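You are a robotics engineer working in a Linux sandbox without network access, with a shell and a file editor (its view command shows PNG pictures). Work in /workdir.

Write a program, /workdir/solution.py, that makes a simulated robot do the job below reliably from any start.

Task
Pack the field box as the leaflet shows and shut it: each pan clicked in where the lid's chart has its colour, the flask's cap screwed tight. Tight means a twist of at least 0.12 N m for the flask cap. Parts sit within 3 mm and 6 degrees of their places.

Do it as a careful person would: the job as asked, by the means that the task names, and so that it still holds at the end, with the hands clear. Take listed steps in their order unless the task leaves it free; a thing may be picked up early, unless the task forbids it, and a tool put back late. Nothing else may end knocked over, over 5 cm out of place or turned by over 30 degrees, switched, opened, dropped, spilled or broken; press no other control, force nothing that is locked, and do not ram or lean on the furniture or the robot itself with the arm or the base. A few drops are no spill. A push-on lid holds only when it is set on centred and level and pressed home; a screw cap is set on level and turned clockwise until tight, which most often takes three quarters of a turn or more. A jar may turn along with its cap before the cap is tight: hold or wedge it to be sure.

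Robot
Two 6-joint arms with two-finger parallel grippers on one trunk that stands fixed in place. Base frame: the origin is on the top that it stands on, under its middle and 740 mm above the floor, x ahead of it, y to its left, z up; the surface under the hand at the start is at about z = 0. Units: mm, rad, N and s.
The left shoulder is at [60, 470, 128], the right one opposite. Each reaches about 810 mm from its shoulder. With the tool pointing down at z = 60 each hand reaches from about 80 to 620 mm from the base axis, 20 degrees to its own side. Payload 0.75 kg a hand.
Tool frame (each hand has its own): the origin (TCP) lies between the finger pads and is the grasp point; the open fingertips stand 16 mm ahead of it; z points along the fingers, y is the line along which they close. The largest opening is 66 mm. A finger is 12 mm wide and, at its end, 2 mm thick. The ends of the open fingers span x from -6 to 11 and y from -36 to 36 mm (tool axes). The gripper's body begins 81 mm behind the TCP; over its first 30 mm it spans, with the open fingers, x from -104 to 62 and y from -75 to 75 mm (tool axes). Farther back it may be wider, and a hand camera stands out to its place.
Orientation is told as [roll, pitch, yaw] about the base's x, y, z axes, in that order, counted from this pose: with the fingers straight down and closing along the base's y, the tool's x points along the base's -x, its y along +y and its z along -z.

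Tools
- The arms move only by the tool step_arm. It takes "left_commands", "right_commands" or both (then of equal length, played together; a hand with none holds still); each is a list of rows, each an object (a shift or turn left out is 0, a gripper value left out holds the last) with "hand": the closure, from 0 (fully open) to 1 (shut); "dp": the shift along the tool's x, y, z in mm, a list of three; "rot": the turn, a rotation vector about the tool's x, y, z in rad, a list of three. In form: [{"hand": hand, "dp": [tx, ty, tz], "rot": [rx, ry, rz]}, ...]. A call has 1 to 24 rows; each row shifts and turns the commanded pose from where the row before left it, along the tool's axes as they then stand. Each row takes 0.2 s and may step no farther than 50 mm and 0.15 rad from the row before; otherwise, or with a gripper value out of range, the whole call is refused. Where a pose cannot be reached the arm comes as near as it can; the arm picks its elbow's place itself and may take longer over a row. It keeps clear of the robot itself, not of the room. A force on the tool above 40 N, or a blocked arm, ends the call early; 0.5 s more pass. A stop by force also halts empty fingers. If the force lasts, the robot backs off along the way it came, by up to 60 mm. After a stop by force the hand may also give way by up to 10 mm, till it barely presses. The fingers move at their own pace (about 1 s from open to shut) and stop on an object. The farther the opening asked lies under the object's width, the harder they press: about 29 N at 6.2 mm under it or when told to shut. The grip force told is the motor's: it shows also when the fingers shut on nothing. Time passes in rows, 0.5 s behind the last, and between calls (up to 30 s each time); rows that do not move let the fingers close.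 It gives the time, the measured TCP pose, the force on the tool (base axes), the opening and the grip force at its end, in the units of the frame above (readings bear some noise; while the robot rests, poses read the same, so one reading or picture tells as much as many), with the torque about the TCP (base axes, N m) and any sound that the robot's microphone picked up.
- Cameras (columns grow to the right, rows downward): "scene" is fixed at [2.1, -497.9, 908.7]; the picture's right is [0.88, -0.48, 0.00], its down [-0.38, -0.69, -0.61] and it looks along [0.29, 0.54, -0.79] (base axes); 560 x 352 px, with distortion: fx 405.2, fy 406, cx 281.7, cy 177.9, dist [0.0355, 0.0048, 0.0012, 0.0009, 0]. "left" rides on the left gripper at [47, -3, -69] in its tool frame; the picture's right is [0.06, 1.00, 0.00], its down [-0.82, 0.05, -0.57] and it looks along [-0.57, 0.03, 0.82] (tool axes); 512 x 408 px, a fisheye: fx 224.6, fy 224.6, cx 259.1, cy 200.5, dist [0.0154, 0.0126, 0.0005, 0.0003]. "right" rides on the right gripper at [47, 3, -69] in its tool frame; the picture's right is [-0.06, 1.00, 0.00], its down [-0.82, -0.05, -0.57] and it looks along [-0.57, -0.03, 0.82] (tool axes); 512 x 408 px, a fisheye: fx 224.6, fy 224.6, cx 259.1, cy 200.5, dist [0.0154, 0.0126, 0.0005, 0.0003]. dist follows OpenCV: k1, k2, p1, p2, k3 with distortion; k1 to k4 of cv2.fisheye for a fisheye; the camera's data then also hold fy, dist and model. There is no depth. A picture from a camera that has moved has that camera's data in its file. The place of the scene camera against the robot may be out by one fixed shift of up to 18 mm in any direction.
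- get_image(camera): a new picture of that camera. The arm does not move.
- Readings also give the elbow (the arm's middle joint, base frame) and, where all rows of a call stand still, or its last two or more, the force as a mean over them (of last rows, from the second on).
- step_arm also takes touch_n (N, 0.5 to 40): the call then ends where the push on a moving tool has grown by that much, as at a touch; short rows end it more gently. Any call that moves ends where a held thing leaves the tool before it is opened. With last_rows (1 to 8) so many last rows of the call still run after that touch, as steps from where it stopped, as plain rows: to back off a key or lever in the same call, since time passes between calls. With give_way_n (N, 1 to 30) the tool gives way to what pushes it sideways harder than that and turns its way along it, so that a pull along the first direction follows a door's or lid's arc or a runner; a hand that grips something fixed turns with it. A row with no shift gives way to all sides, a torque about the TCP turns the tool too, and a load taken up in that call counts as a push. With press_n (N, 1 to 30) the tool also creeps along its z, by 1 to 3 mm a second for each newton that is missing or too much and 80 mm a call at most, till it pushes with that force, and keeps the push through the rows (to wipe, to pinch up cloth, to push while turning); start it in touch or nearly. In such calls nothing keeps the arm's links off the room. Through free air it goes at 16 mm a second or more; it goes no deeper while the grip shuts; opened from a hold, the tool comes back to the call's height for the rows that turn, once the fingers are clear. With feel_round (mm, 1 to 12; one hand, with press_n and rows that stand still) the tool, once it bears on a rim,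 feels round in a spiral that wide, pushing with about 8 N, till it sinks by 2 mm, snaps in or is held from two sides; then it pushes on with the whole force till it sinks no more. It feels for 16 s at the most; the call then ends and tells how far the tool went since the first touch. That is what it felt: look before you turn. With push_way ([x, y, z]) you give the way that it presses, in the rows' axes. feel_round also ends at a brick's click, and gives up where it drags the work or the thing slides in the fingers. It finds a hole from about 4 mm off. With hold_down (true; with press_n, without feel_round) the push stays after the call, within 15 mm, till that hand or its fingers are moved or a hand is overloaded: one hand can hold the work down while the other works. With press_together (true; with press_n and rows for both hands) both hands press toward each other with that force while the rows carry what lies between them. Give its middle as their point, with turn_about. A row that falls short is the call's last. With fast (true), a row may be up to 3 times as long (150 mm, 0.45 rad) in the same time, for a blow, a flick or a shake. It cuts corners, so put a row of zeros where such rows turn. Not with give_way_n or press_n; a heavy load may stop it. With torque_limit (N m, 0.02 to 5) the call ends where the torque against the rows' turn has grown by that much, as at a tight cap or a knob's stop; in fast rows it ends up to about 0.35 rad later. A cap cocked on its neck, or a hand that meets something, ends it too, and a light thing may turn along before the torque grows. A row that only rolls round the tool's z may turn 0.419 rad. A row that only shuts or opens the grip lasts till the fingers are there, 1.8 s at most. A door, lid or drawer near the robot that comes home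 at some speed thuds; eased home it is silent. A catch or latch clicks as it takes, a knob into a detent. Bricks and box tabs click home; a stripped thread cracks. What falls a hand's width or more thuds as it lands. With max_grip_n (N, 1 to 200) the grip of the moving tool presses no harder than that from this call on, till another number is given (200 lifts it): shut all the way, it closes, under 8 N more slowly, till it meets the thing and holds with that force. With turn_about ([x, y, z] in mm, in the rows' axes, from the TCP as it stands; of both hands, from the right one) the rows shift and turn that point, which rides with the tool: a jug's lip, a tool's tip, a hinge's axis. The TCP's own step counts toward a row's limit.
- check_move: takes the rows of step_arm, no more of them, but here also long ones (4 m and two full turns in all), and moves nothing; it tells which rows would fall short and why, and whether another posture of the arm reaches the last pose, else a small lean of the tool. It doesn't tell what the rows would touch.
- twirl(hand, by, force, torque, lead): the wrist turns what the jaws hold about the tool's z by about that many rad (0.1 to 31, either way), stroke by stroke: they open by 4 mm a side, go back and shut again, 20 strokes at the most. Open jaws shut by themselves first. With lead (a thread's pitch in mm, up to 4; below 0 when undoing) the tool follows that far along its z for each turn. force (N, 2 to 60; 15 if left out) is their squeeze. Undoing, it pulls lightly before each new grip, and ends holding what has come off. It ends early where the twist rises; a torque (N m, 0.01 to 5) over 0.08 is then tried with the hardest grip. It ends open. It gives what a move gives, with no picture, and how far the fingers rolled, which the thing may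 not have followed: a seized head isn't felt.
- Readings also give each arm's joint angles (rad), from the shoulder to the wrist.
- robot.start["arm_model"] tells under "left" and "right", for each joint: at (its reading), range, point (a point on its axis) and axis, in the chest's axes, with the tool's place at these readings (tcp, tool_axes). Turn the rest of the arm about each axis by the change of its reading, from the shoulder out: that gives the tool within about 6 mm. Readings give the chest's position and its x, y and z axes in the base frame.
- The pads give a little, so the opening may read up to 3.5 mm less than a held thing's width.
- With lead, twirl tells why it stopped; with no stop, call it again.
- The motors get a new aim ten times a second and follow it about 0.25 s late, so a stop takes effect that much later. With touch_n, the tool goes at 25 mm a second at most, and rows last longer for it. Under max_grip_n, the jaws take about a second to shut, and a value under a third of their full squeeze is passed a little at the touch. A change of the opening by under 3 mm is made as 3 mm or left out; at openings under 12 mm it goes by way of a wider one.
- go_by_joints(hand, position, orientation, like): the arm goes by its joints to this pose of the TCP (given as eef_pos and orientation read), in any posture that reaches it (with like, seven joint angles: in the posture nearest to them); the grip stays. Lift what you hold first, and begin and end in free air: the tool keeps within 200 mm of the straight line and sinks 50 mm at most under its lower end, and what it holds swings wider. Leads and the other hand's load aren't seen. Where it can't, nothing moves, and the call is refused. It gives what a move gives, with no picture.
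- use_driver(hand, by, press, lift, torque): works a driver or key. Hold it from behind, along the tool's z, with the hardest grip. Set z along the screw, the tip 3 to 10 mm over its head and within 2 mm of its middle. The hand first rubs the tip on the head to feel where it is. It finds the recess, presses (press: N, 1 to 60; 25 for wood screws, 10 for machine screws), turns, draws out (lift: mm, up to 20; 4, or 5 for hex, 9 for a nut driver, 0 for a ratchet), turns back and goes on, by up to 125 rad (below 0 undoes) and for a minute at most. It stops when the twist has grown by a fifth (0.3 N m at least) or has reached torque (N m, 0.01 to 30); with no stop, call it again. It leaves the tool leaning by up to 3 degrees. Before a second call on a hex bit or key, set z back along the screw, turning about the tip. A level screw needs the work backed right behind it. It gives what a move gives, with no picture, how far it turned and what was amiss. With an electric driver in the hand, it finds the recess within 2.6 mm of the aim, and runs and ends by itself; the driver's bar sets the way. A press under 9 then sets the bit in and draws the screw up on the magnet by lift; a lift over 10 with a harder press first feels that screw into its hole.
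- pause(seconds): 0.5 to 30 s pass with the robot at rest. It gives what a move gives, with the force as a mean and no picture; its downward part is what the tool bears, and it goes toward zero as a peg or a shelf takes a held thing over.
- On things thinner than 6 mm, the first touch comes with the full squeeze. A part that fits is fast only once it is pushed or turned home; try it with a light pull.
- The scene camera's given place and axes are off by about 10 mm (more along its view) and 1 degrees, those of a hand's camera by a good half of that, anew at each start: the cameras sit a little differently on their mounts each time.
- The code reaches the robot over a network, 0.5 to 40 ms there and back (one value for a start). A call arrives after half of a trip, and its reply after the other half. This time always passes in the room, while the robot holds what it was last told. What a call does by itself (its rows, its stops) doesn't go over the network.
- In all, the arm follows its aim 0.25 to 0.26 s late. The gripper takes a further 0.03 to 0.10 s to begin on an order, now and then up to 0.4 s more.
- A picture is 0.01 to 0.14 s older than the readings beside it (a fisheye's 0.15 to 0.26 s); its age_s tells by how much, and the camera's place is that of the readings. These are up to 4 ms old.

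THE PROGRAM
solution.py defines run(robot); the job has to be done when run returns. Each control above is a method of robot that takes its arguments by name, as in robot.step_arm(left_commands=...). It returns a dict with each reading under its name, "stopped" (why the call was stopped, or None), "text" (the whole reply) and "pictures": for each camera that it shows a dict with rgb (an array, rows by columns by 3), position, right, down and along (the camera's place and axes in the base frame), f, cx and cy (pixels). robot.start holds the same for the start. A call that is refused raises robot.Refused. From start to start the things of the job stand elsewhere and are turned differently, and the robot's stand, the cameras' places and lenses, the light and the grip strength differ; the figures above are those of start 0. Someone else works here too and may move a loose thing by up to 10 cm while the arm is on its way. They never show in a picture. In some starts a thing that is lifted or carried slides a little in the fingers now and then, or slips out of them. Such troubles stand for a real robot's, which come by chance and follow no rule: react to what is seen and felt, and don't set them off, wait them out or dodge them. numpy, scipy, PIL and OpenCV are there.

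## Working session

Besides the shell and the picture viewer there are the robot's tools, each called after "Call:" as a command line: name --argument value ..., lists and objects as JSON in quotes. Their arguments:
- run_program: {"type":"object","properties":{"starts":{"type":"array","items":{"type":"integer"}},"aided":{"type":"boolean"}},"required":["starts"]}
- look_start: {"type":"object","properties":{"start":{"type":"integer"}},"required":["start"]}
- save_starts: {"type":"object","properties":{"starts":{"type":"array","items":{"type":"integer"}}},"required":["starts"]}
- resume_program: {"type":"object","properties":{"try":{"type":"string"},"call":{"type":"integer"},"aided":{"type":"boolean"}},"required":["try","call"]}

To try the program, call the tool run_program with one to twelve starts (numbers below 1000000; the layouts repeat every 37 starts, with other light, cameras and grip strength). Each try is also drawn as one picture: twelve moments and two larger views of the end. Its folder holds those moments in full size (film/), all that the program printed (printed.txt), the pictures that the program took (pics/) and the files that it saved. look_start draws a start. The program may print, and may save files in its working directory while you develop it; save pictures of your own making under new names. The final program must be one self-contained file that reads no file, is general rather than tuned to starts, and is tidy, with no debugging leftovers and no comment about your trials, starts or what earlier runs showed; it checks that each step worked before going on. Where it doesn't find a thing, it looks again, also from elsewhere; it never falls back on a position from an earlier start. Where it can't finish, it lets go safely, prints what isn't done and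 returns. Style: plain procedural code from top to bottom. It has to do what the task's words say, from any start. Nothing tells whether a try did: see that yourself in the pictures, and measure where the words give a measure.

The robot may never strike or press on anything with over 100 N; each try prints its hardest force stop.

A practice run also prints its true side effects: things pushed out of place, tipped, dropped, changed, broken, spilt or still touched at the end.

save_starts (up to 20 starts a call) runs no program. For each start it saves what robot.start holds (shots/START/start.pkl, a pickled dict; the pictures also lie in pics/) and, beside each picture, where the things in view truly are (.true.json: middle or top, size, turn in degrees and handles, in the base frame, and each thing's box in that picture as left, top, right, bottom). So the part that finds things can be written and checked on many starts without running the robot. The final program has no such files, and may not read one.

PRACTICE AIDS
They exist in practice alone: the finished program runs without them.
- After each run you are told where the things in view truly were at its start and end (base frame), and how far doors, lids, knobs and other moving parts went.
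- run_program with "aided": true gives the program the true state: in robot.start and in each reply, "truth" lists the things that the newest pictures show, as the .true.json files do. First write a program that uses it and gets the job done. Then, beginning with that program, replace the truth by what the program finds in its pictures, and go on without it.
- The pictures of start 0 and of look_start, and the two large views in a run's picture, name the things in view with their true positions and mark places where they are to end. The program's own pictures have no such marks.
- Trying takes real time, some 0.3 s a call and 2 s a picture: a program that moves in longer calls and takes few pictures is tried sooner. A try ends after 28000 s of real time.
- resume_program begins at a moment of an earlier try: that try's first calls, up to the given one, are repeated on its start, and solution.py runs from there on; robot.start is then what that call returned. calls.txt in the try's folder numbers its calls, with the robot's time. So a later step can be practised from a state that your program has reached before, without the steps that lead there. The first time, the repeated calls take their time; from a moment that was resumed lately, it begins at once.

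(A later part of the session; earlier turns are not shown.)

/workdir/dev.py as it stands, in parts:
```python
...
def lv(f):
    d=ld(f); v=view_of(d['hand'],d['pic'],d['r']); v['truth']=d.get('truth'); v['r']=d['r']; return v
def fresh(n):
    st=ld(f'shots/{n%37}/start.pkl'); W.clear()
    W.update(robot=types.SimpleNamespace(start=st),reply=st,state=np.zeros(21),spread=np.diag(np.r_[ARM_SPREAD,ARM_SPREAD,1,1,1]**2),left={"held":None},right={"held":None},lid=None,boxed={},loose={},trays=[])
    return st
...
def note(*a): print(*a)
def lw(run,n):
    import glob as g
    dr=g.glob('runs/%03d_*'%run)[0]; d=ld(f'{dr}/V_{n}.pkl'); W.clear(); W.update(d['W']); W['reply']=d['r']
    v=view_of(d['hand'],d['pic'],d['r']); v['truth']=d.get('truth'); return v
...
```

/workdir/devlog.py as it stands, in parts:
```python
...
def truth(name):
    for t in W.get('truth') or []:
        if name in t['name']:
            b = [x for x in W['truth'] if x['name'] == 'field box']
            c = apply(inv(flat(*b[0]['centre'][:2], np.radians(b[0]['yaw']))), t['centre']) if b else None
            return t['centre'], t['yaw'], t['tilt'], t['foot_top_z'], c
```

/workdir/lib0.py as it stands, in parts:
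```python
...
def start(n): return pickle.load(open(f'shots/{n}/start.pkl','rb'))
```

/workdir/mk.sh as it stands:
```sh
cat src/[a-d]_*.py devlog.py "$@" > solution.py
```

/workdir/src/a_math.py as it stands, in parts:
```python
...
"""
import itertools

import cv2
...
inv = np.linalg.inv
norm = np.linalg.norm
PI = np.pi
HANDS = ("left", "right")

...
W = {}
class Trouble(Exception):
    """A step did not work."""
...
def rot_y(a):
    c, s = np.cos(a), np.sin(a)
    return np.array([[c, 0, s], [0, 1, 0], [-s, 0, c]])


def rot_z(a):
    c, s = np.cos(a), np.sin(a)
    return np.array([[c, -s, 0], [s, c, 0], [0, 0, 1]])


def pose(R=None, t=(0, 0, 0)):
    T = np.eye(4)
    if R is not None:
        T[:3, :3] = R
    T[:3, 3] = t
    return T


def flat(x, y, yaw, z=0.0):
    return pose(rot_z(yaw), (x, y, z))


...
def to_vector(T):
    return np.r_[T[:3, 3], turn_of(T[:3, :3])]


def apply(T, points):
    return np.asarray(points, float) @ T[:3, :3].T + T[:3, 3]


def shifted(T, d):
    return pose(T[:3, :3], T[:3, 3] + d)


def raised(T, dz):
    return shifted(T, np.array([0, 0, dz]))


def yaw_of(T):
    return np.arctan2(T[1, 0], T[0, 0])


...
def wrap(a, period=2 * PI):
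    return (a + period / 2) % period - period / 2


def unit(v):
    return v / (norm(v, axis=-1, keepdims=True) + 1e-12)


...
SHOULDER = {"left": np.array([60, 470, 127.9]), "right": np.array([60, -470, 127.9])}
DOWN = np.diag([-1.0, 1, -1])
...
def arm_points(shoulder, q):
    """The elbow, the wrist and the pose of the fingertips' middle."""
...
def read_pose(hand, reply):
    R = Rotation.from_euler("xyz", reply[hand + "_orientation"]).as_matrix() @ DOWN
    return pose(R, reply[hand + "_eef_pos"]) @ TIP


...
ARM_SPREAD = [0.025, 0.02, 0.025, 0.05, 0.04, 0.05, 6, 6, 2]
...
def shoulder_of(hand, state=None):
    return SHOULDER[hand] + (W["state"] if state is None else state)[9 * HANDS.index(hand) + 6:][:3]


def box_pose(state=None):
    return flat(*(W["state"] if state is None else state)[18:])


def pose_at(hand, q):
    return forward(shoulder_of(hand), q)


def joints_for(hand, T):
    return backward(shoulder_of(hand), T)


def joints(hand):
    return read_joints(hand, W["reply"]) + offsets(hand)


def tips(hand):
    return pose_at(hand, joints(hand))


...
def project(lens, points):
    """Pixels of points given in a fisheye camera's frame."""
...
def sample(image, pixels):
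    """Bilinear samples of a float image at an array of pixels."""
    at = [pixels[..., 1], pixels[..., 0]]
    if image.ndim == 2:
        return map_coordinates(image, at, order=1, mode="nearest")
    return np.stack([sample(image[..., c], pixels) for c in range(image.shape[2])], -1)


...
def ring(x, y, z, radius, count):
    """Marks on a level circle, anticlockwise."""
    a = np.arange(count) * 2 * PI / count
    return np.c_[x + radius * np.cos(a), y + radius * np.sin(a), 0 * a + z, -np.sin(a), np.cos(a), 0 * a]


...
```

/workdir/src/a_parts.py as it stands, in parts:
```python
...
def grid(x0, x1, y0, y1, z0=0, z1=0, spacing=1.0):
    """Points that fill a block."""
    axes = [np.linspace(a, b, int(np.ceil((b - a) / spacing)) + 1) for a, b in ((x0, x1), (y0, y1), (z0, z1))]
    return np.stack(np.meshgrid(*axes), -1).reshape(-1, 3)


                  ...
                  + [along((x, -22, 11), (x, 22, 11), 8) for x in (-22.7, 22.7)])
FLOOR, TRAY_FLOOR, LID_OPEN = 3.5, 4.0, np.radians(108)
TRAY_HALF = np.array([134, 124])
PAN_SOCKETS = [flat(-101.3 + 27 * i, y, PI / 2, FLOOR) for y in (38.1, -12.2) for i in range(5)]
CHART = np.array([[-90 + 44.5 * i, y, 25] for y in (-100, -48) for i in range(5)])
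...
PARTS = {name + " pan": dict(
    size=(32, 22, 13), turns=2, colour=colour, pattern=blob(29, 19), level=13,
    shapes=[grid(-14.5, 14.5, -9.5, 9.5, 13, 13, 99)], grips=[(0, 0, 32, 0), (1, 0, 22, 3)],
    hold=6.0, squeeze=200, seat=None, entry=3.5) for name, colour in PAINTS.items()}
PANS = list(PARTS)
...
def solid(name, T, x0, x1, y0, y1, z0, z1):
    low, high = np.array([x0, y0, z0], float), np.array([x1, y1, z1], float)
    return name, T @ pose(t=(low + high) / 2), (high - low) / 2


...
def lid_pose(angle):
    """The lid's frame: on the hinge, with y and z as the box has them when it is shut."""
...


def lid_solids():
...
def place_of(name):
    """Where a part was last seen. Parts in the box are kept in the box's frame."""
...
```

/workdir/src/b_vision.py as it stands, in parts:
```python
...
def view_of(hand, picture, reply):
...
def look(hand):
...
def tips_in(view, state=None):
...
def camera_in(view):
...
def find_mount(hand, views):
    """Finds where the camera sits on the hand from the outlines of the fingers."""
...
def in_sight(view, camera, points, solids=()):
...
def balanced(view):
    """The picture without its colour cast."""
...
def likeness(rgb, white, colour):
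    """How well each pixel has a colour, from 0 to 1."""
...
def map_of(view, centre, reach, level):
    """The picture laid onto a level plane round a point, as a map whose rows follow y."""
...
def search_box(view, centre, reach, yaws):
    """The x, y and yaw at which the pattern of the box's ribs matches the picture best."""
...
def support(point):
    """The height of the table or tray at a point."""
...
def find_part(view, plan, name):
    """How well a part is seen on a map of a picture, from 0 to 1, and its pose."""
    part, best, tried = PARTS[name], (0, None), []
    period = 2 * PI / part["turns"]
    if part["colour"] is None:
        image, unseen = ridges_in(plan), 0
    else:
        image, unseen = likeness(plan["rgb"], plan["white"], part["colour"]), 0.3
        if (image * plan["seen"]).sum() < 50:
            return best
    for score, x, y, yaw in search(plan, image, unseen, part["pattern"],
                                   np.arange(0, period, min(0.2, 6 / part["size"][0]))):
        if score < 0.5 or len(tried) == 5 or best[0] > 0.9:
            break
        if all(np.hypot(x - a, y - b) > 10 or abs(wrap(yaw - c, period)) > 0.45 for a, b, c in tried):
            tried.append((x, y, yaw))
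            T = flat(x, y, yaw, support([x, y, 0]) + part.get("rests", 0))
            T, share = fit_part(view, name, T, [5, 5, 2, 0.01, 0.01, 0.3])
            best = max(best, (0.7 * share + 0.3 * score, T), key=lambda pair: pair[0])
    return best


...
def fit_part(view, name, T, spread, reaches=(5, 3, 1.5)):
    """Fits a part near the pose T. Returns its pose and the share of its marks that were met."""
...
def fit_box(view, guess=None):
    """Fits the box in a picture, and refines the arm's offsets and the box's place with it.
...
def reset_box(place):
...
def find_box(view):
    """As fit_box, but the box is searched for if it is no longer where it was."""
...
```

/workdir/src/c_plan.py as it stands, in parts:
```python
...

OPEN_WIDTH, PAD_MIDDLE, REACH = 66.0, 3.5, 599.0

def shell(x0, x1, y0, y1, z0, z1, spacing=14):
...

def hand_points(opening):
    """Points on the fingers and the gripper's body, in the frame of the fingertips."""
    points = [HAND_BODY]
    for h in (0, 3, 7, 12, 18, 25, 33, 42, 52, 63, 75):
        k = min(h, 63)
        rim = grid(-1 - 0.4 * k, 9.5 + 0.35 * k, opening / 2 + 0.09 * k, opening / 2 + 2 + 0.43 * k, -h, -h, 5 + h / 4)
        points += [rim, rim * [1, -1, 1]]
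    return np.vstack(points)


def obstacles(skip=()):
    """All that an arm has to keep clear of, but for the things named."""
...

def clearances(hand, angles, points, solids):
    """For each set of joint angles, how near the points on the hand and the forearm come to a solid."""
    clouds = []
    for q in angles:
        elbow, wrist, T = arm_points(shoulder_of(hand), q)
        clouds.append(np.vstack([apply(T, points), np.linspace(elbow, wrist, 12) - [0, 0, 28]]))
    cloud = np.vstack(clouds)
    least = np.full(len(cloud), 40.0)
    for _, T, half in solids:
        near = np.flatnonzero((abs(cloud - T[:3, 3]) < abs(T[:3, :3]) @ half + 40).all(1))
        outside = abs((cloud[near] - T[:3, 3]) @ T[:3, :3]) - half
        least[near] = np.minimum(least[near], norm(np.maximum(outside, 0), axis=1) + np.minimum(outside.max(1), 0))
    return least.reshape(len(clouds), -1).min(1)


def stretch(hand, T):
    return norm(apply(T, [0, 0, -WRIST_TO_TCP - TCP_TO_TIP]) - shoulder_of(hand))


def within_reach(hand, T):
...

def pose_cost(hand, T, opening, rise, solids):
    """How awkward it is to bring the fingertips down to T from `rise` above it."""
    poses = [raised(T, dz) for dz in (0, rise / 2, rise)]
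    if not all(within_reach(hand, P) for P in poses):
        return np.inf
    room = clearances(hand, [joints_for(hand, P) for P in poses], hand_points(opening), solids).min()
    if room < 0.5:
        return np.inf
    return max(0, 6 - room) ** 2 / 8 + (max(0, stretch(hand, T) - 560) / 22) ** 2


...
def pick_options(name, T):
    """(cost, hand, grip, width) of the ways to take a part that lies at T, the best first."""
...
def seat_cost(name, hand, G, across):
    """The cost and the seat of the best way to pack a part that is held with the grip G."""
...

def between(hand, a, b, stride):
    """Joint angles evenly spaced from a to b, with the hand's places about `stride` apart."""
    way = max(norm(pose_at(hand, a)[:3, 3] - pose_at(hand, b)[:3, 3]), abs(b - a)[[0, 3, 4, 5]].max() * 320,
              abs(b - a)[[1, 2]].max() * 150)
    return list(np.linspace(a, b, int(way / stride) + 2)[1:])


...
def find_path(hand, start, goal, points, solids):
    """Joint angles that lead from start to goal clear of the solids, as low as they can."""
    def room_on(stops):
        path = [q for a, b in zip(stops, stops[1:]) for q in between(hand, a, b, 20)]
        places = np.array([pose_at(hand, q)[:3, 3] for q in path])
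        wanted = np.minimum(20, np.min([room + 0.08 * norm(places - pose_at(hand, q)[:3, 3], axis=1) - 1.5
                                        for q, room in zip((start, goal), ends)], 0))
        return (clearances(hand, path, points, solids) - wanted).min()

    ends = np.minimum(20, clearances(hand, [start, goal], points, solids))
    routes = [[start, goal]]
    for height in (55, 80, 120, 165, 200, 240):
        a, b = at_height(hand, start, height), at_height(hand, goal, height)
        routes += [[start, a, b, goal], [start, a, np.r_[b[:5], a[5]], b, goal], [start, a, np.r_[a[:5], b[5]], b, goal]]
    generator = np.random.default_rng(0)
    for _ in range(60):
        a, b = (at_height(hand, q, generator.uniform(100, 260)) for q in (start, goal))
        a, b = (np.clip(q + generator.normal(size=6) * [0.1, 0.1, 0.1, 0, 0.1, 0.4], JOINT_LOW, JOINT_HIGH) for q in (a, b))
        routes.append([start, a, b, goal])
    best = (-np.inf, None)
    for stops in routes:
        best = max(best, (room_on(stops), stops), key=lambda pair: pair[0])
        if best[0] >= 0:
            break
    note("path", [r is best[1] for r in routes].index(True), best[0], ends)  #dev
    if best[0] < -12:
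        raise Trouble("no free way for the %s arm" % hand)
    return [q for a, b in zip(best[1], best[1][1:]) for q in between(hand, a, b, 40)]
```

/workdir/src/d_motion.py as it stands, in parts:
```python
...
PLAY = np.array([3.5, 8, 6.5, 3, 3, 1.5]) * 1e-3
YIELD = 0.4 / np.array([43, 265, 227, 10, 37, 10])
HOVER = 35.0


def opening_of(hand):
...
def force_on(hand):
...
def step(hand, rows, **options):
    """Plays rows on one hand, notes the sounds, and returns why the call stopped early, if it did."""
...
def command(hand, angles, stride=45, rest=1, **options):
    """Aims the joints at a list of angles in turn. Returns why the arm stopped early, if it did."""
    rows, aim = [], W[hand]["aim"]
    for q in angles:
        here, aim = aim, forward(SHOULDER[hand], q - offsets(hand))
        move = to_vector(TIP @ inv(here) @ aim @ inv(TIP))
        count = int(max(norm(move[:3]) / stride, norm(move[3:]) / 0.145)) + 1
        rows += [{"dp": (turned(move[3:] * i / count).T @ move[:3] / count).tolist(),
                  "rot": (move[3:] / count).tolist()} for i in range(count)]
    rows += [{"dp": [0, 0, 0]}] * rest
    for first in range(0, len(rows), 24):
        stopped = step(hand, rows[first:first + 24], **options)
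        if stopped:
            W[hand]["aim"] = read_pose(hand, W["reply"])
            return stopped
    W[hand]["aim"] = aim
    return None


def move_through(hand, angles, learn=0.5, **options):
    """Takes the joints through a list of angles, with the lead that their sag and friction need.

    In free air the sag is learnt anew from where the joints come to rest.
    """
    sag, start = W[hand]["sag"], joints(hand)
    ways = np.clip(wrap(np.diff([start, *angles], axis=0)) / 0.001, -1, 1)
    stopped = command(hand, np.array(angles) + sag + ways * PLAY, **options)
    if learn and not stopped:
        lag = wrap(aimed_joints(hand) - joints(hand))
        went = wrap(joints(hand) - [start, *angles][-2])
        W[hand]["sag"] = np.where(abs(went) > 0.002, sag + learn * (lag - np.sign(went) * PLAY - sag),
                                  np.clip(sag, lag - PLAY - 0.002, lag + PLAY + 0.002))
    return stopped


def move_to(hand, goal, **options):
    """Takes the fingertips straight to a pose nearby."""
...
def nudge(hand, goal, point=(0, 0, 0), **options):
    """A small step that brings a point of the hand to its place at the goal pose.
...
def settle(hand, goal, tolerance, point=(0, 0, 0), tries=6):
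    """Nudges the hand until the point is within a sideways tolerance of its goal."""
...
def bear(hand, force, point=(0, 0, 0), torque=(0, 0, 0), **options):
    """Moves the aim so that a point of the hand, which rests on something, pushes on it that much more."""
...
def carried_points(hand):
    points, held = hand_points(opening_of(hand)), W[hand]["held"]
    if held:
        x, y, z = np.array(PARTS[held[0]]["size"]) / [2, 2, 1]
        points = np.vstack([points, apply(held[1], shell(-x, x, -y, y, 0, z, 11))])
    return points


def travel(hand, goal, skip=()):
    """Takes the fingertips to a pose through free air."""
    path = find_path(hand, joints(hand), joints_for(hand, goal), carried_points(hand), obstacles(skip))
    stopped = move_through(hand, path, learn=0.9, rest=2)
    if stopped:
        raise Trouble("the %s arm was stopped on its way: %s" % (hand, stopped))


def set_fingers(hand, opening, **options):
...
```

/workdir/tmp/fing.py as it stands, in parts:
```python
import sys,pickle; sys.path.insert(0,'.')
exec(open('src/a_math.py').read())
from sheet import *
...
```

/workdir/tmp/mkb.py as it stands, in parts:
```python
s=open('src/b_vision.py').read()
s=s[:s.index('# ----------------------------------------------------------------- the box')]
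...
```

Call:
resume_program --try "014_start34" --call 233

```text
start 34: the program crashed; ended at 291 s after 1 calls; force stops 0; side effects: fb azure is still touched; picture: runs/018_start34/film.png
truly, at the start (base frame, mm): field box middle [259.0, 21.0, 16.0], turned -88.0 degrees; white gouache tube middle [384.0, 227.0, 12.0], turned -87.0 degrees; water flask middle [370.0, -191.0, 18.0], turned -87.0 degrees; pocket sponge middle [379.0, -340.0, 15.0], turned -82.0 degrees; pink eraser middle [384.0, 282.0, 12.0], turned 0.0 degrees; pocket brush middle [204.0, -275.0, 18.0], turned -87.0 degrees; mixing insert middle [280.0, -271.0, 10.0], turned -87.0 degrees; lemon pan middle [118.0, 336.0, 7.0], turned -93.0 degrees; tangerine pan middle [300.0, 282.0, 11.0], turned -86.0 degrees; vermilion pan middle [101.0, 271.0, 7.0], turned -106.0 degrees; opera pan middle [384.0, 338.0, 11.0], turned -96.0 degrees; mauve pan middle [300.0, 394.0, 11.0], turned -84.0 degrees; azure pan middle [300.0, 226.0, 11.0], turned -89.0 degrees; lagoon pan middle [216.0, 394.0, 11.0], turned -94.0 degrees; leaf green pan middle [300.0, 338.0, 11.0], turned -82.0 degrees; earth brown pan middle [384.0, 394.0, 11.0], turned -87.0 degrees
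truly, at the end (base frame, mm): field box middle [246.0, -1.0, 16.0], turned -114.0 degrees; white gouache tube middle [384.0, 227.0, 12.0], turned -87.0 degrees; water flask middle [369.0, -193.0, 18.0], turned -87.0 degrees; pocket sponge middle [378.0, -344.0, 15.0], turned -81.0 degrees; pink eraser middle [384.0, 282.0, 12.0], turned 0.0 degrees; pocket brush middle [203.0, -278.0, 17.0], turned -86.0 degrees; mixing insert middle [279.0, -274.0, 10.0], turned -86.0 degrees; lemon pan middle [324.0, 74.0, 12.0], turned -114.0 degrees; tangerine pan middle [313.0, 49.0, 13.0], turned -114.0 degrees; vermilion pan middle [302.0, 25.0, 13.0], turned -115.0 degrees; opera pan middle [247.0, 23.0, 13.0], turned -121.0 degrees; mauve pan middle [280.0, -25.0, 13.0], turned 68.0 degrees; azure pan middle [257.0, 119.0, 25.0], turned -89.0 degrees; lagoon pan middle [216.0, 394.0, 11.0], turned -94.0 degrees; leaf green pan middle [300.0, 338.0, 11.0], turned -82.0 degrees; earth brown pan middle [384.0, 394.0, 11.0], turned -87.0 degrees
Traceback (most recent call last):
ValueError: not enough values to unpack (expected 2, got 0)

During handling of the above exception, another exception occurred:

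Traceback (most recent call last):
  File "solution.py", line 1128, in run
    P, H = see()
           ~~~^^
  File "solution.py", line 1127, in see
    return tips_in(v) @ inv(S) @ seat, H
                        ~~~^^^
numpy.linalg.LinAlgError: 0-dimensional array given. Array must be at least two-dimensional
```

```bash
cd /workdir; grep -v "settle\|look" runs/018*/log.txt | cut -c1-150; grep -c settle runs/018*/log.txt
```

```text
 290.9 box searched [215.67  62.09   4.29] (7, 81, array([ 0.5 , -0.26,  0.87,  0.33,  0.02, -0.48]))
0
```

View /workdir/runs/018_start34/film.png

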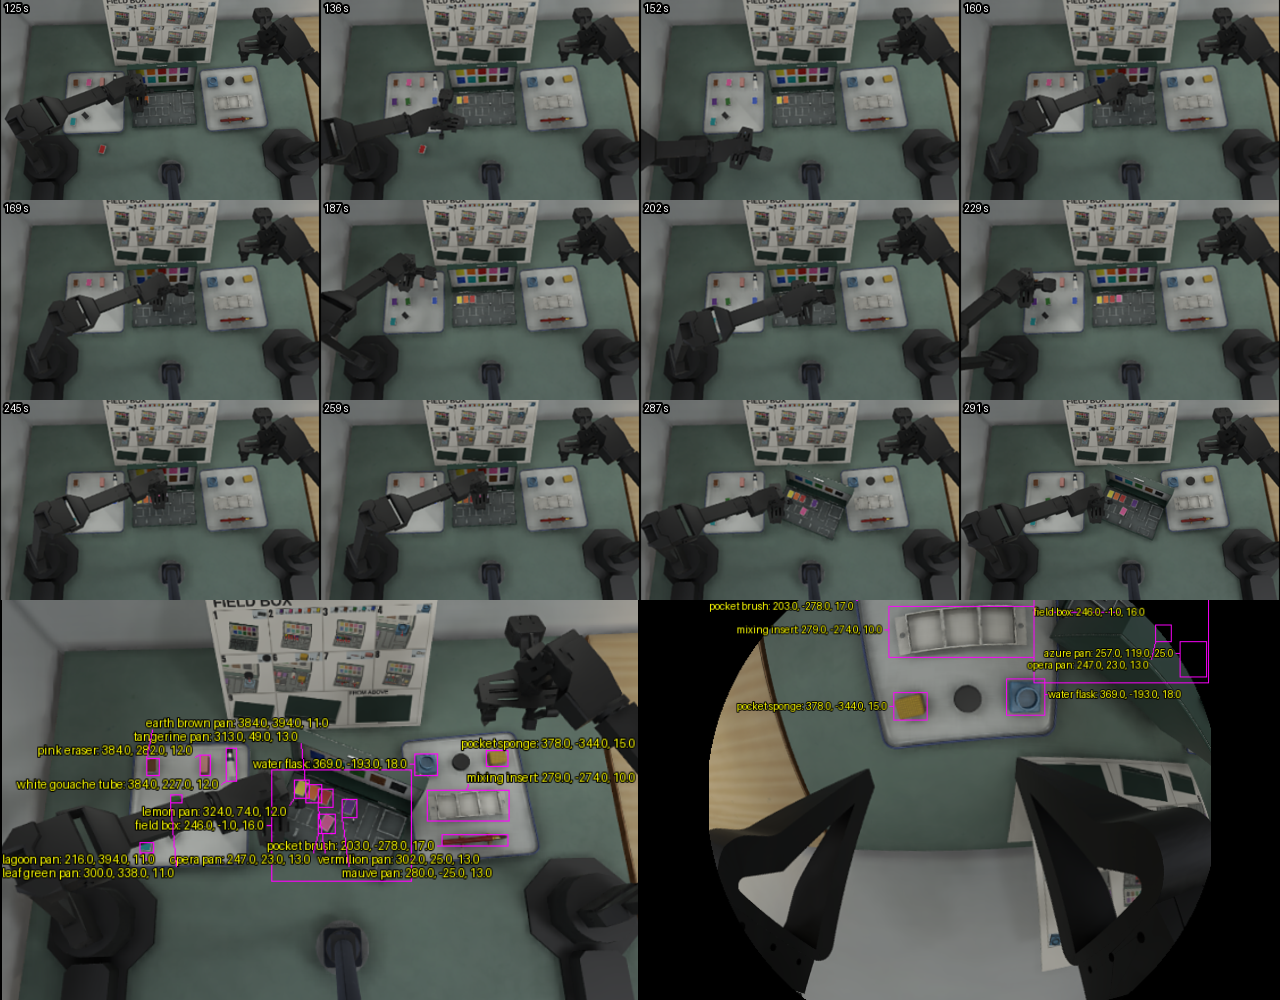

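```bash
cd /workdir; cat > tmp/t23.py <<'EOF'
exec(open('dev.py').read())
v=lw(14,35); h='left'; W['boxed']['mauve pan']=W['seats']['mauve pan']
name='azure pan'
opts = [(c + sc, h, G, a, seat) for c, h, G, a, i in pick_options(name, W['loose'][name])[:12] for sc, seat in [seat_cost(name, h, G, a)]]
c, h, G, a, seat = min(opts, key=lambda o: o[0])
W['reply'][h+'_width']=44
goal=raised(W['loose'][name] @ G, HOVER)
path=find_path(h,joints(h),joints_for(h,goal),carried_points(h),obstacles())
lid=[s for s in obstacles() if s[0]=='lid']
B=inv(box_pose())
P=np.array([joints(h)]+path)
print(box_pose()[:2,3],[t for t in v['truth'] if 'box' in t['name']])
for q,c,c2 in zip(P,clearances(h,P,carried_points(h),lid),clearances(h,P,carried_points(h),obstacles())): print(q,(B@pose_at(h,q))[:3,3],'%.1f %.1f'%(c,c2))
EOF
python3 tmp/t23.py; ls runs/018_start34/film; grep -n "look 3[5-8]\|path" runs/014_start34/log.txt | tail -7
```

```text
path 21 2.213539631860713 [-2.07 20.  ]
[257.25  15.82] [{'name': 'field box', 'centre': [264.0, 20.0, 16.0], 'size': [266.0, 146.0, 31.0], 'yaw': -89.0, 'tilt': 0, 'foot_top_z': [0.0, 31.0]}]
[-1.06  0.53  1.41 -0.09  1.06 -2.57] [ 2.98 41.38 35.7 ] -2.1 -2.1
[-1.08  0.52  1.31 -0.09  1.17 -2.55] [14.46 35.21 72.64] 4.8 4.8
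[-1.1   0.5   1.21 -0.09  1.28 -2.53] [ 22.19  27.06 110.5 ] 35.3 35.3
[-1.12  0.48  1.11 -0.09  1.4  -2.51] [ 26.    17.11 148.81] 40.0 40.0
[-1.14  0.46  1.01 -0.08  1.51 -2.49] [ 25.75   5.56 187.11] 40.0 40.0
[-1.16  0.45  0.91 -0.08  1.62 -2.48] [ 21.4   -7.36 224.92] 40.0 40.0
[-1.11  0.37  1.04 -0.07  1.59 -2.36] [ -7.17   5.87 224.63] 40.0 40.0
[-1.07  0.28  1.16 -0.06  1.56 -2.24] [-37.48  16.17 222.61] 40.0 40.0
[-1.03  0.2   1.29 -0.05  1.53 -2.13] [-69.18  23.44 218.8 ] 40.0 40.0
[-0.98  0.12  1.42 -0.03  1.5  -2.01] [-101.88   27.6   213.18] 40.0 40.0
[-0.94  0.04  1.55 -0.02  1.47 -1.89] [-135.22   28.6   205.72] 40.0 40.0
[-0.9  -0.04  1.67 -0.01  1.43 -1.77] [-168.81   26.47  196.39] 40.0 40.0
[-0.86 -0.12  1.8   0.    1.4  -1.66] [-202.29   21.24  185.21] 40.0 40.0
[-0.84 -0.08  1.86  0.    1.32 -1.78] [-202.4    27.05  155.74] 40.0 40.0
[-0.83 -0.05  1.92  0.    1.24 -1.9 ] [-204.62   31.04  126.47] 40.0 40.0
[-0.82 -0.01  1.98  0.    1.15 -2.02] [-208.82   33.16   97.66] 40.0 40.0
[-0.8   0.02  2.04  0.    1.07 -2.14] [-214.88   33.39   69.55] 40.0 40.0
[-0.79  0.06  2.1   0.    0.99 -2.27] [-222.67   31.72   42.38] 40.0 28.6
00_125s.png
01_136s.png
02_152s.png
03_160s.png
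04_169s.png
05_187s.png
06_202s.png
07_229s.png
08_245s.png
09_259s.png
10_287s.png
11_291s.png
228: 233.1 path 20 0.33 [20.   4.6]
263: 271.2 look 35 left [298.61  12.49  35.7 ]
266: 272.5 path 21 2.15 [-1.82 20.  ]
267: 277.4 look 36 left [295.93 237.87  46.19]
276: 283.2 path 1 1.50 [20.    8.42]
277: 285.2 look 37 left [249.71 120.62  31.99]
286: 290.9 look 38 left [246.78 119.68  16.43]
```

```bash
cd /workdir
cat > tmp/t24.py <<'EOF'
exec(open('dev.py').read())
def patches(v):
    cam=camera_in(v); L=lid_pose(LID_OPEN); out=[]
    for c in CHART:
        P=apply(L,c+grid(-9,9,-12,12,spacing=3)); ok=in_sight(v,cam,P,lid_solids()[1:])
        Pw=apply(L,c+grid(21,23,-12,12,spacing=3)*[1 if c[0]<0 else -1,1,1]); okw=in_sight(v,cam,Pw,lid_solids()[1:])
        s=lambda P:sample(balanced(v),project(v['lens'],apply(inv(cam),P)))
        out.append(np.median(s(P)[ok],0)/np.median(s(Pw)[okw],0) if ok.mean()>.6 and okw.mean()>.5 else np.full(3,np.nan))
    return np.array(out)
R=[]
for n in (0,1,4,9,15,25):
    fresh(n); V=[lv(f'runs/010_start{n}/S_{i}.pkl') for i in range(7)]
    W['spread']=np.diag(np.r_[ARM_SPREAD,ARM_SPREAD,30,30,.15]**2)
    find_mount('left',V[3:5]); W['state'][18:]=search_box(V[5],(260,30),290,np.radians(np.arange(0,360,2.5))); W['lid']=LID_OPEN
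    for v in V[5:7]:
        find_box(v); p=patches(v); R.append(p); print(n,v['fit'][:2],tips_in(v)[:3,3],np.isfinite(p[:,0]).astype(int))
R=np.array(R); print(np.nanmean(R,0)); print(np.nanstd(R,0))
EOF
python3 tmp/t24.py 2>&1 | grep -v Warn
```

```text
0 (182, 184) [261.92  23.4  206.04] [1 1 0 0 0 1 1 1 0 0]
0 (155, 168) [263.02  52.23 201.14] [1 1 1 1 1 1 1 1 1 1]
1 (180, 182) [247.6   34.31 207.91] [1 1 1 1 0 1 1 1 1 1]
1 (170, 184) [247.43  59.81 200.56] [0 0 0 1 1 0 0 1 1 1]
4 (182, 184) [252.88  32.07 212.63] [0 0 0 0 0 0 0 0 0 1]
4 (176, 181) [253.47  59.79 204.1 ] [0 1 1 1 1 0 1 1 1 1]
9 (180, 182) [259.21  27.38 212.85] [1 0 0 0 1 1 0 0 0 1]
9 (125, 137) [258.27  56.38 205.76] [1 1 0 0 0 1 1 1 1 0]
15 (181, 184) [265.38  33.46 209.04] [1 0 0 0 1 1 1 0 0 1]
15 (160, 172) [264.8   60.64 199.65] [1 1 1 1 0 1 1 1 1 0]
25 (159, 162) [253.63  24.89 208.95] [0 0 0 0 0 0 0 0 0 0]
25 (171, 176) [255.07  51.05 200.91] [1 1 0 0 0 1 1 1 0 0]
[[0.95 0.89 0.21]
 [0.96 0.46 0.12]
 [0.77 0.17 0.16]
 [0.96 0.4  0.69]
 [0.43 0.24 0.62]
 [0.17 0.33 0.77]
 [0.13 0.66 0.68]
 [0.2  0.51 0.18]
 [0.49 0.29 0.17]
 [0.16 0.16 0.17]]
[[0.01 0.   0.01]
 [0.04 0.02 0.02]
 [0.01 0.01 0.01]
 [0.01 0.01 0.01]
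 [0.01 0.01 0.01]
 [0.01 0.01 0.02]
 [0.02 0.01 0.01]
 [0.01 0.01 0.01]
 [0.01 0.01 0.01]
 [0.01 0.01 0.01]]
```

```bash
cd /workdir; python3 - <<'EOF'
s=open('src/c_plan.py').read()
a=s.index('def pose_cost('); b=s.index('def between(')
new='''def part_points(name):
    x, y, z = np.array(PARTS[name]["size"]) / [2, 2, 1]
    return shell(-x, x, -y, y, 0, z, 11)


def rise_of(name):
    """How far the hand goes straight up from a part's place before it may go sideways."""
    part = PARTS[name]
    return max(part["entry"] + 8, part["size"][2] - part["hold"] + 5)


def way_in(hand, name, T, G, opening, solids):
    """How awkward it is to come down to a part at T with the grip G, and the roomy pose to come from."""
    poses = [raised(T @ G, share * rise_of(name)) for share in (0.05, 0.5, 1)]
    if not all(within_reach(hand, P) for P in poses):
        return np.inf, None
    points = hand_points(opening)
    room = clearances(hand, [joints_for(hand, P) for P in poses], points, solids).min()
    if room < 0.5:
        return np.inf, None
    cost = max(0, 6 - room) ** 2 / 8 + (max(0, stretch(hand, poses[0]) - 560) / 22) ** 2
    points, best = np.vstack([points, apply(inv(G), part_points(name))]), (np.inf, None)
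    for shift in EXITS:
        way = [shifted(poses[-1], share * shift) for share in (0.3, 0.65, 1)]
        if within_reach(hand, way[-1]):
            rooms = clearances(hand, [joints_for(hand, P) for P in way], points, solids)
            lack = max(0, *([min(room, 6), 10, 18] - rooms))
            if rooms.min() > 0:
                best = min(best, (cost + lack ** 2 / 30 + norm(shift[:2]) / 200, way[-1]), key=first)
            if lack == 0:
                break
    return best


def grips_of(name):
    """The ways to hold a part: (cost, pose of the fingertips in the part's frame, width)."""
    part = PARTS[name]
    for axis, place, across, cost in part["grips"]:
        for yaw in np.arange(0, 2 * PI, PI / 6 if name == "cap" else PI) + (1 - axis) * PI / 2:
            for lean in np.radians([0, 10, -10, 20, -20, 30, -30]):
                G = pose(rot_z(yaw) @ DOWN @ rot_y(lean), (place, 0, part["hold"] + 4 * abs(np.sin(lean))))
                yield cost + (lean / 0.25) ** 2, G @ pose(t=(-PAD_MIDDLE, 0, 0)), across


def seats_of(name):
    """The poses in the box's frame in which a part is rightly packed."""
    turns = PARTS[name]["turns"]
    return [W["seats"][name] @ flat(0, 0, 2 * PI * k / turns) for k in range(turns)]


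def near_loose(name):
    return obstacles((name, "table"))


def near_seat(name):
    return obstacles((name, "table", "floor") + (("flask",) if name == "cap" else ()))


def wrist_cost(hand, a, b):
    return 0.15 * abs(joints_for(hand, a)[5] - joints_for(hand, b)[5])


def best_seat(hand, name, G, across, start, solids):
    """The cost and the seat of the best way to pack a part that is held with the grip G."""
    return min(((way_in(hand, name, box_pose() @ seat, G, across + 5, solids)[0]
                 + wrist_cost(hand, start, box_pose() @ seat @ G), seat) for seat in seats_of(name)), key=first)


def free_spots(name):
    """Poses in which a part can be laid down in the open, those between the arms first."""
    solids, points = obstacles((name, "table")), part_points(name)
    spots = sorted(grid(90, 450, -390, 390, spacing=30),
                   key=lambda p: max(norm(p[:2] - SHOULDER[hand][:2]) for hand in HANDS))
    for spot in spots:
        for yaw in np.arange(0, 2 * PI / min(2, PARTS[name]["turns"]), PI / 4):
            T = flat(*spot[:2], yaw, support(spot))
            if distances(apply(T, points), solids).min() > 14:
                yield T


def plan_move(name):
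    """The hand, grip and width to take a part with, and whether it has to be laid down on the way.

    Returns them with the spot to lay it on, or with None if it can go straight to its seat.
    """
    T, loose, boxed = place_of(name), near_loose(name), near_seat(name)
    takes, puts, direct = [], [], (np.inf,)
    for hand in HANDS:
        for index, (cost, G, across) in enumerate(grips_of(name)):
            if cost < direct[0]:
                take = cost + W["failed"].get((name, hand, index), 0) + way_in(hand, name, T, G, across + 9, loose)[0]
                put = best_seat(hand, name, G, across, T @ G, boxed)[0]
                takes.append((take, hand, index, G, across))
                puts.append((cost + put, hand, index, G, across))
                direct = min(direct, (take + put, hand, index, G, across, None), key=first)
    takes, puts = (sorted((way for way in ways if way[0] < np.inf), key=first)[:6] for ways in (takes, puts))
    best = direct
    if takes and puts:
        least = takes[0][0] + puts[0][0] + RELAY_COST
        for spot in itertools.islice(free_spots(name), 160):
            if best[0] < least + 1.5:
                break
            lay, lift = (min(((way[0] + way_in(way[1], name, spot, way[3], way[4] + 9, loose)[0], *way[1:])
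                              for way in ways), key=first) for ways in (takes, puts))
            best = min(best, (lay[0] + lift[0] + RELAY_COST, *lay[1:], spot), key=first)
    note("plan", name, best[0], direct[0], best[1:3], to_vector(best[3]) if best[0] < np.inf else None, best[-1] if best[-1] is None or best[0] == np.inf else best[-1][:3, 3])  #dev
    if best[0] == np.inf:
        raise Trouble("no arm can take the %s to its place" % name)
    return best[1:]


'''
s=s[:a]+new+s[b:]
a=s.index('def clearances('); b=s.index('def stretch(')
s=s[:a]+'''def distances(cloud, solids):
    """How near each point is to a solid, up to 40 mm."""
    least = np.full(len(cloud), 40.0)
    low, high = cloud.min(0), cloud.max(0)
    for _, T, half in solids:
        extent = abs(T[:3, :3]) @ half + 40
        if (T[:3, 3] + extent > low).all() and (T[:3, 3] - extent < high).all():
            outside = abs((cloud - T[:3, 3]) @ T[:3, :3]) - half
            least = np.minimum(least, norm(np.maximum(outside, 0), axis=1) + np.minimum(outside.max(1), 0))
    return least


def clearances(hand, angles, points, solids):
    """For each set of joint angles, how near the points on the hand and the forearm come to a solid."""
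    rooms = []
    for q in angles:
        elbow, wrist, T = arm_points(shoulder_of(hand), q)
        cloud = np.vstack([apply(T, points), np.linspace(elbow, wrist, 12) - [0, 0, 28]])
        low = cloud[:, 2] < T[2, 3] + 45
        rooms.append(min(distances(half, solids).min() for half in (cloud[low], cloud[~low])))
    return np.array(rooms)


'''+s[b:]
s=s.replace('OPEN_WIDTH, PAD_MIDDLE, REACH = 66.0, 3.5, 599.0','''OPEN_WIDTH, PAD_MIDDLE, REACH, RELAY_COST = 66.0, 3.5, 599.0, 7.0
EXITS = np.vstack([[0, 0, 35], ring(0, 0, 30, 30, 8)[:, :3], ring(0, 0, 20, 55, 8)[:, :3]])''')
s=s.replace('def hand_points(opening):','@functools.lru_cache(maxsize=64)\ndef hand_points(opening):')
s=s.replace('key=lambda pair: pair[0])','key=first)')
s=s.replace('''    return [q for a, b in zip(best[1], best[1][1:]) for q in between(hand, a, b, 40)]''','''    return [q for a, b in zip(best[1], best[1][1:]) if abs(a - b).max() > 1e-3 for q in between(hand, a, b, 40) + [b]]''')
open('src/c_plan.py','w').write(s)
s=open('src/a_math.py').read()
s=s.replace('import itertools\n','import functools\nimport itertools\nimport operator\n').replace('norm = np.linalg.norm\n','norm = np.linalg.norm\nfirst = operator.itemgetter(0)\n')
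open('src/a_math.py','w').write(s)
s=open('src/b_vision.py').read()
s=s.replace('key=lambda pair: pair[0])','key=first)')
open('src/b_vision.py','w').write(s)
s=open('src/d_motion.py').read()
s=s.replace('''        x, y, z = np.array(PARTS[held[0]]["size"]) / [2, 2, 1]
        points = np.vstack([points, apply(held[1], shell(-x, x, -y, y, 0, z, 11))])''','''        points = np.vstack([points, apply(held[1], part_points(held[0]))])''')
s=s.replace('for first in range(0, len(rows), 24):\n        stopped = step(hand, rows[first:first + 24], **options)','for k in range(0, len(rows), 24):\n        stopped = step(hand, rows[k:k + 24], **options)')
s=s.replace('''    ways = np.clip(wrap(np.diff([start, *angles], axis=0)) / 0.001, -1, 1)
''','''    ways = np.clip(wrap(np.diff([start, *angles], axis=0)) / 0.001, -1, 1)
    for k in range(1, len(ways)):
        ways[k] = np.where(ways[k] == 0, ways[k - 1], ways[k])
''')
s=s.replace('''        went = wrap(joints(hand) - [start, *angles][-2])
        W[hand]["sag"] = np.where(abs(went) > 0.002, sag + learn * (lag - np.sign(went) * PLAY - sag),
''','''        went = wrap(joints(hand) - start)
        way = ways[-1] if len(angles) > 1 else np.sign(went)
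        W[hand]["sag"] = np.where(abs(went) > 0.002, sag + learn * (lag - way * PLAY - sag),
''')
s=s.replace('move_through(hand, path, learn=0.9, rest=2)','move_through(hand, path or [joints(hand)], learn=0.9)').replace('HOVER = 35.0\n','')
open('src/d_motion.py','w').write(s)
s=open('src/a_parts.py').read()
s=s.replace('FLOOR, TRAY_FLOOR, LID_OPEN = 3.5, 4.0','FLOOR, TRAY_FLOOR, LID_OPEN = 4.0, 4.0').replace('flat(-101.3 + 27 * i, y, PI / 2, FLOOR)','flat(-101.3 + 27 * i, y, PI / 2, 5)').replace('seat=None, entry=3.5','seat=None, entry=3.0')
open('src/a_parts.py','w').write(s)
EOF
cat > src/e_survey.py <<'EOF'


# ------------------------------------------------------------ looking round

SIDE = {"left": 1, "right": -1}
HIGH = 210.0


def down_at(x, y, z, yaw=0.0):
    return pose(rot_z(yaw) @ DOWN, (x, y, z))


def park(hand):
    """Takes a hand out of the other's way."""
    if SIDE[hand] * tips(hand)[1, 3] < 350 or tips(hand)[2, 3] < 150:
        travel(hand, down_at(260, SIDE[hand] * 420, HIGH))


def call_on(hand):
    park(HANDS[1 - HANDS.index(hand)])


def look_from(hand, x, y, z=HIGH, yaw=None):
    """A picture from above a point, or from as near to there as the arm reaches."""
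    call_on(hand)
    toward = np.array([x, y]) - SHOULDER[hand][:2]
    x, y = SHOULDER[hand][:2] + unit(toward) * np.clip(norm(toward), 230, np.sqrt(585 ** 2 - (z + 88) ** 2))
    travel(hand, down_at(x, y, z, np.arctan2(toward[1], toward[0]) if yaw is None else yaw))
    return look(hand)


def spot_parts(view, names, seen):
    """Adds the parts that a picture shows better than those before it to `seen`."""
    plan = map_of(view, camera_in(view)[:3, 3], 220, 16)
    for name in names:
        if seen.get(name, (0,))[0] < 0.9:
            seen[name] = max(seen.get(name, (0.6, None)), find_part(view, plan, name), key=first)


def read_chart(views):
    """The pan for each socket as the lid's chart has it, or None while a patch has not been seen."""
    scores = np.zeros((len(CHART), len(PANS)))
    for view, lid in views:
        camera = camera_in(view)
        for k, middle in enumerate(CHART):
            patch = grid(-9, 9, -12, 12, spacing=3) + middle
            paper = grid(21, 23, -12, 12, spacing=3) * [-np.sign(middle[0]), 1, 1] + middle
            colours = [sample(balanced(view), project(view["lens"], apply(inv(camera) @ lid, points)))
                       [in_sight(view, camera, apply(lid, points))] for points in (patch, paper)]
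            if len(colours[0]) > 30 and len(colours[1]) > 8:
                rgb = np.median(colours[0], 0) / np.median(colours[1], 0)
                scores[k] = np.maximum(scores[k], [likeness(rgb, 1, PARTS[name]["colour"]) for name in PANS])
    sockets, pans = linear_sum_assignment(-scores)
    note("chart", scores[sockets, pans], pans)  #dev
    return [PANS[k] for k in pans] if scores[sockets, pans].min() > 0.3 else None


def locate_box(hand):
    """Searches for the box from above, all round the table's middle. Returns the picture that shows it."""
    places = [(250, 30), (180, 90), (320, 100), (200, -40)]
    for x, y in ([W["state"][18:20]] if W["lid"] else []) + places:
        view = look_from(hand, x, y)
        before = W["state"], W["spread"], W["lid"]
        W["lid"] = None
        reset_box(search_box(view, (x, y), 290, np.radians(np.arange(0, 360, 2.5))))
        W["lid"] = before[2] or LID_OPEN
        if fit_box(view) is not None:
            return view
        W["state"], W["spread"], W["lid"] = before
    raise Trouble("the box was not found")


def view_box(hand, u, v, z, yaw=None):
    """Looks at the box from above a point of it. Returns the picture and the lid's pose in it."""
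    view = look_from(hand, *apply(box_pose(), [u, v, 0])[:2], z, yaw)
    seen = find_box(view)
    if seen is None:
        view = locate_box(hand)
        seen = inv(box_pose()) @ tips_in(view)
    return view, seen


def survey():
    """Finds the box, the trays and the parts, and reads the chart."""
    robot, views = W["robot"], {}
    for hand in HANDS:
        views[hand] = [look_from(hand, x, SIDE[hand] * 310, yaw=0) for x in (200, 360)]
        find_mount(hand, [view_of(hand, robot.start["pictures"][hand], robot.start)] + views[hand])
    locate_box("left")
    pictures, order = [], None
    for count, (u, v, turn) in enumerate([(-70, -40, 0.9), (70, -40, -0.9), (0, -70, 0), (-50, -70, -1.4), (50, -70, 1.4),
                                          (0, -20, 1.4), (0, -20, -1.4)]):
        toward = apply(box_pose(), [u, v, 0]) - SHOULDER["left"]
        pictures.append(view_box("left", u, v, 185, np.arctan2(toward[1], toward[0]) + turn))
        order = read_chart([(view, tips_in(view) @ inv(seen) @ inv(box_pose()) @ lid_pose(W["lid"]))
                            for view, seen in pictures])
        if order and count:
            break
    else:
        raise Trouble("the lid's chart could not be read")
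    W["seats"].update(zip(order, PAN_SOCKETS))
    for u, v in ((70, -30), (-70, -30)):
        view_box("right", u, v, 185)
    W["trays"] = [T for score, T in (max(map(search_tray, views[hand]), key=first) for hand in HANDS) if score > 0.1]
    seen = {}
    for view in views["left"] + views["right"]:
        spot_parts(view, PARTS, seen)
    W["loose"] = {name: T for name, (_, T) in seen.items() if T is not None}
    note("survey", W["state"], {k: (round(float(q), 2), None if T is None else T[:3, 3]) for k, (q, T) in seen.items()})  #dev
    return order


def begin(robot):
    W.clear()
    W.update(robot=robot, reply=robot.start, state=np.zeros(21), spread=np.diag(np.r_[ARM_SPREAD, ARM_SPREAD, 1, 1, 1] ** 2),
             lid=None, boxed={}, loose={}, trays=[], failed={}, sounds=[],
             seats={name: part["seat"] for name, part in PARTS.items()})
    for hand in HANDS:
        W[hand] = {"aim": read_pose(hand, robot.start), "sag": np.zeros(6), "held": None}
EOF
cat > src/f_handle.py <<'EOF'


# ------------------------------------------------------- taking and putting

def same_way_round(name, T, like):
    """Of the poses in which a part looks the same, the one turned most like another."""
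    turns = PARTS[name]["turns"]
    return min((T @ flat(0, 0, 2 * PI * k / turns) for k in range(turns)), key=lambda X: abs(wrap(yaw_of(X) - yaw_of(like))))


def grasp(hand, name, G, across):
    """Takes a part and lifts it clear. Returns False if it has to be planned for anew."""
    T = place_of(name)
    call_on(hand)
    set_fingers(hand, across + 12, max_grip_n=PARTS[name]["squeeze"])
    gate = way_in(hand, name, T, G, across + 9, near_loose(name))[1]
    travel(hand, gate)
    view = look(hand)
    quality, found = find_part(view, map_of(view, T[:3, 3], 35 + PARTS[name]["size"][0] / 2, T[2, 3] + PARTS[name]["level"]), name)
    note("seen", name, quality, None if found is None else found[:3, 3] - T[:3, 3], truth(name))  #dev
    if quality < 0.6:
        W["loose"].pop(name, None)
        return False
    found = same_way_round(name, found, T)
    W["loose"][name] = T = flat(*found[:2, 3], yaw_of(found), found[2, 3])
    cost, gate = way_in(hand, name, T, G, across + 9, near_loose(name))
    if cost == np.inf or norm(gate[:3, 3] - tips(hand)[:3, 3]) > 45:
        return False
    above = raised(T @ G, rise_of(name))
    settle(hand, above, 1.5)
    settle(hand, T @ G, 1.5, tries=2)
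    set_fingers(hand, 0)
    note("closed", opening_of(hand), W["reply"][hand + "_gripper_force"])  #dev
    H = inv(G)
    H[2, 3] = (inv(tips(hand)) @ T)[2, 3]
    W[hand]["held"] = (name, H)
    del W["loose"][name]
    move_to(hand, above, rest=0, learn=0)
    move_to(hand, gate)
    return True


def sight(hand):
    """Looks at the held part and the box. Returns the box's pose as this arm sees it."""
    name, H = W[hand]["held"]
    view = look(hand)
    T, share = fit_part(view, name, tips_in(view) @ H, [1, 3, 1.5, 0.03, 0.02, 0.03], (4, 2, 1))
    W[hand]["held"] = (name, inv(tips_in(view)) @ T)
    seen = find_box(view)
    note("sight", share, to_vector(inv(H) @ W[hand]["held"][1]) * DEG, view.get("fit"))  #dev
    return tips_in(view) @ inv(seen)


def bring(hand, name, across):
    """Carries the held part to just over its seat. Returns the seat and the way out."""
    G = inv(W[hand]["held"][1])
    seat = best_seat(hand, name, G, across, tips(hand), near_seat(name))[1]
    travel(hand, way_in(hand, name, box_pose() @ seat, G, across + 5, near_seat(name))[1])
    box = sight(hand)
    G = inv(W[hand]["held"][1])
    gate = way_in(hand, name, box @ seat, G, across + 5, near_seat(name))[1]
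    move_to(hand, raised(box @ seat @ G, rise_of(name)))
    settle(hand, raised(box @ seat @ G, PARTS[name]["entry"] + 4), 1.2, inv(G)[:3, 3], 3)
    return seat, gate
EOF
cat >> devlog.py <<'EOF'
DEG = [1, 1, 1, 57.3, 57.3, 57.3]
EOF
sed -i 's/\[a-d\]_/[a-h]_/' mk.sh dev.py
cat > exp2.py <<'EOF'

def run(robot):
    begin(robot); survey()
    name = 'lagoon pan'
    for i in range(3):
        h, index, G, across, spot = plan_move(name)
        if grasp(h, name, G, across): break
    seat, gate = bring(h, name, across)
    P = sight(h) @ seat; H = W[h]['held'][1]
    for dx, dy in [(0, 0)] + [(a, 0) for a in (1, -1, 1.7, -1.7, 2.5, -2.5)] + [(0, a) for a in (1, -1, 1.7, -1.7, 2.5, -2.5, 3.3, -3.3)]:
        goal = P @ pose(t=(dx, dy, 0)) @ inv(H)
        settle(h, raised(goal, 5), 0.5, H[:3, 3])
        off = lambda: to_vector(inv(P) @ tips(h) @ H) * DEG
        note('TRY', dx, dy, off())
        for z in (2, 0.5):
            nudge(h, raised(goal, z), H[:3, 3], learn=0, rest=2); note('   z', z, off(), force_on(h))
        for f in (4, 4):
            bear(h, [0, 0, -f], H[:3, 3]); note('   f', f, off(), force_on(h))
        P = sight(h) @ seat; H = W[h]['held'][1]; note('   seen', off())
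        move_to(h, raised(tips(h), 6), learn=0)
EOF
sh mk.sh exp2.py; python3 -c "import ast;ast.parse(open('solution.py').read())"
```

```text
(no output)
```

Call:
run_program --starts '[34]' --aided true

```text
start 34: the program ran to its end; ended at 219 s after 186 calls; force stops 0; side effects: fb lagoon is still touched; picture: runs/019_start34/film.png
truly, at the start (base frame, mm): field box middle [259.0, 21.0, 16.0], turned -88.0 degrees; white gouache tube middle [384.0, 227.0, 12.0], turned -87.0 degrees; water flask middle [370.0, -191.0, 18.0], turned -87.0 degrees; pocket sponge middle [379.0, -340.0, 15.0], turned -82.0 degrees; pink eraser middle [384.0, 282.0, 12.0], turned 0.0 degrees; pocket brush middle [204.0, -275.0, 18.0], turned -87.0 degrees; mixing insert middle [280.0, -271.0, 10.0], turned -87.0 degrees; lemon pan middle [118.0, 336.0, 7.0], turned -93.0 degrees; tangerine pan middle [300.0, 282.0, 11.0], turned -86.0 degrees; vermilion pan middle [101.0, 271.0, 7.0], turned -106.0 degrees; opera pan middle [384.0, 338.0, 11.0], turned -96.0 degrees; mauve pan middle [300.0, 394.0, 11.0], turned -84.0 degrees; azure pan middle [300.0, 226.0, 11.0], turned -89.0 degrees; lagoon pan middle [216.0, 394.0, 11.0], turned -94.0 degrees; leaf green pan middle [300.0, 338.0, 11.0], turned -82.0 degrees; earth brown pan middle [384.0, 394.0, 11.0], turned -87.0 degrees
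truly, at the end (base frame, mm): field box middle [258.0, 21.0, 16.0], turned -87.0 degrees; white gouache tube middle [384.0, 227.0, 12.0], turned -87.0 degrees; water flask middle [370.0, -191.0, 18.0], turned -87.0 degrees; pocket sponge middle [379.0, -340.0, 15.0], turned -82.0 degrees; pink eraser middle [384.0, 282.0, 12.0], turned 0.0 degrees; pocket brush middle [204.0, -275.0, 18.0], turned -87.0 degrees; mixing insert middle [280.0, -271.0, 10.0], turned -87.0 degrees; lemon pan middle [118.0, 336.0, 7.0], turned -93.0 degrees; tangerine pan middle [300.0, 282.0, 11.0], turned -86.0 degrees; vermilion pan middle [101.0, 271.0, 7.0], turned -106.0 degrees; opera pan middle [384.0, 338.0, 11.0], turned -96.0 degrees; mauve pan middle [300.0, 394.0, 11.0], turned -84.0 degrees; lagoon pan middle [244.0, 96.0, 18.0], turned -88.0 degrees; leaf green pan middle [300.0, 338.0, 11.0], turned -82.0 degrees; earth brown pan middle [384.0, 394.0, 11.0], turned -87.0 degrees; flask cap middle [375.0, -266.0, 10.0], turned 93.0 degrees
```

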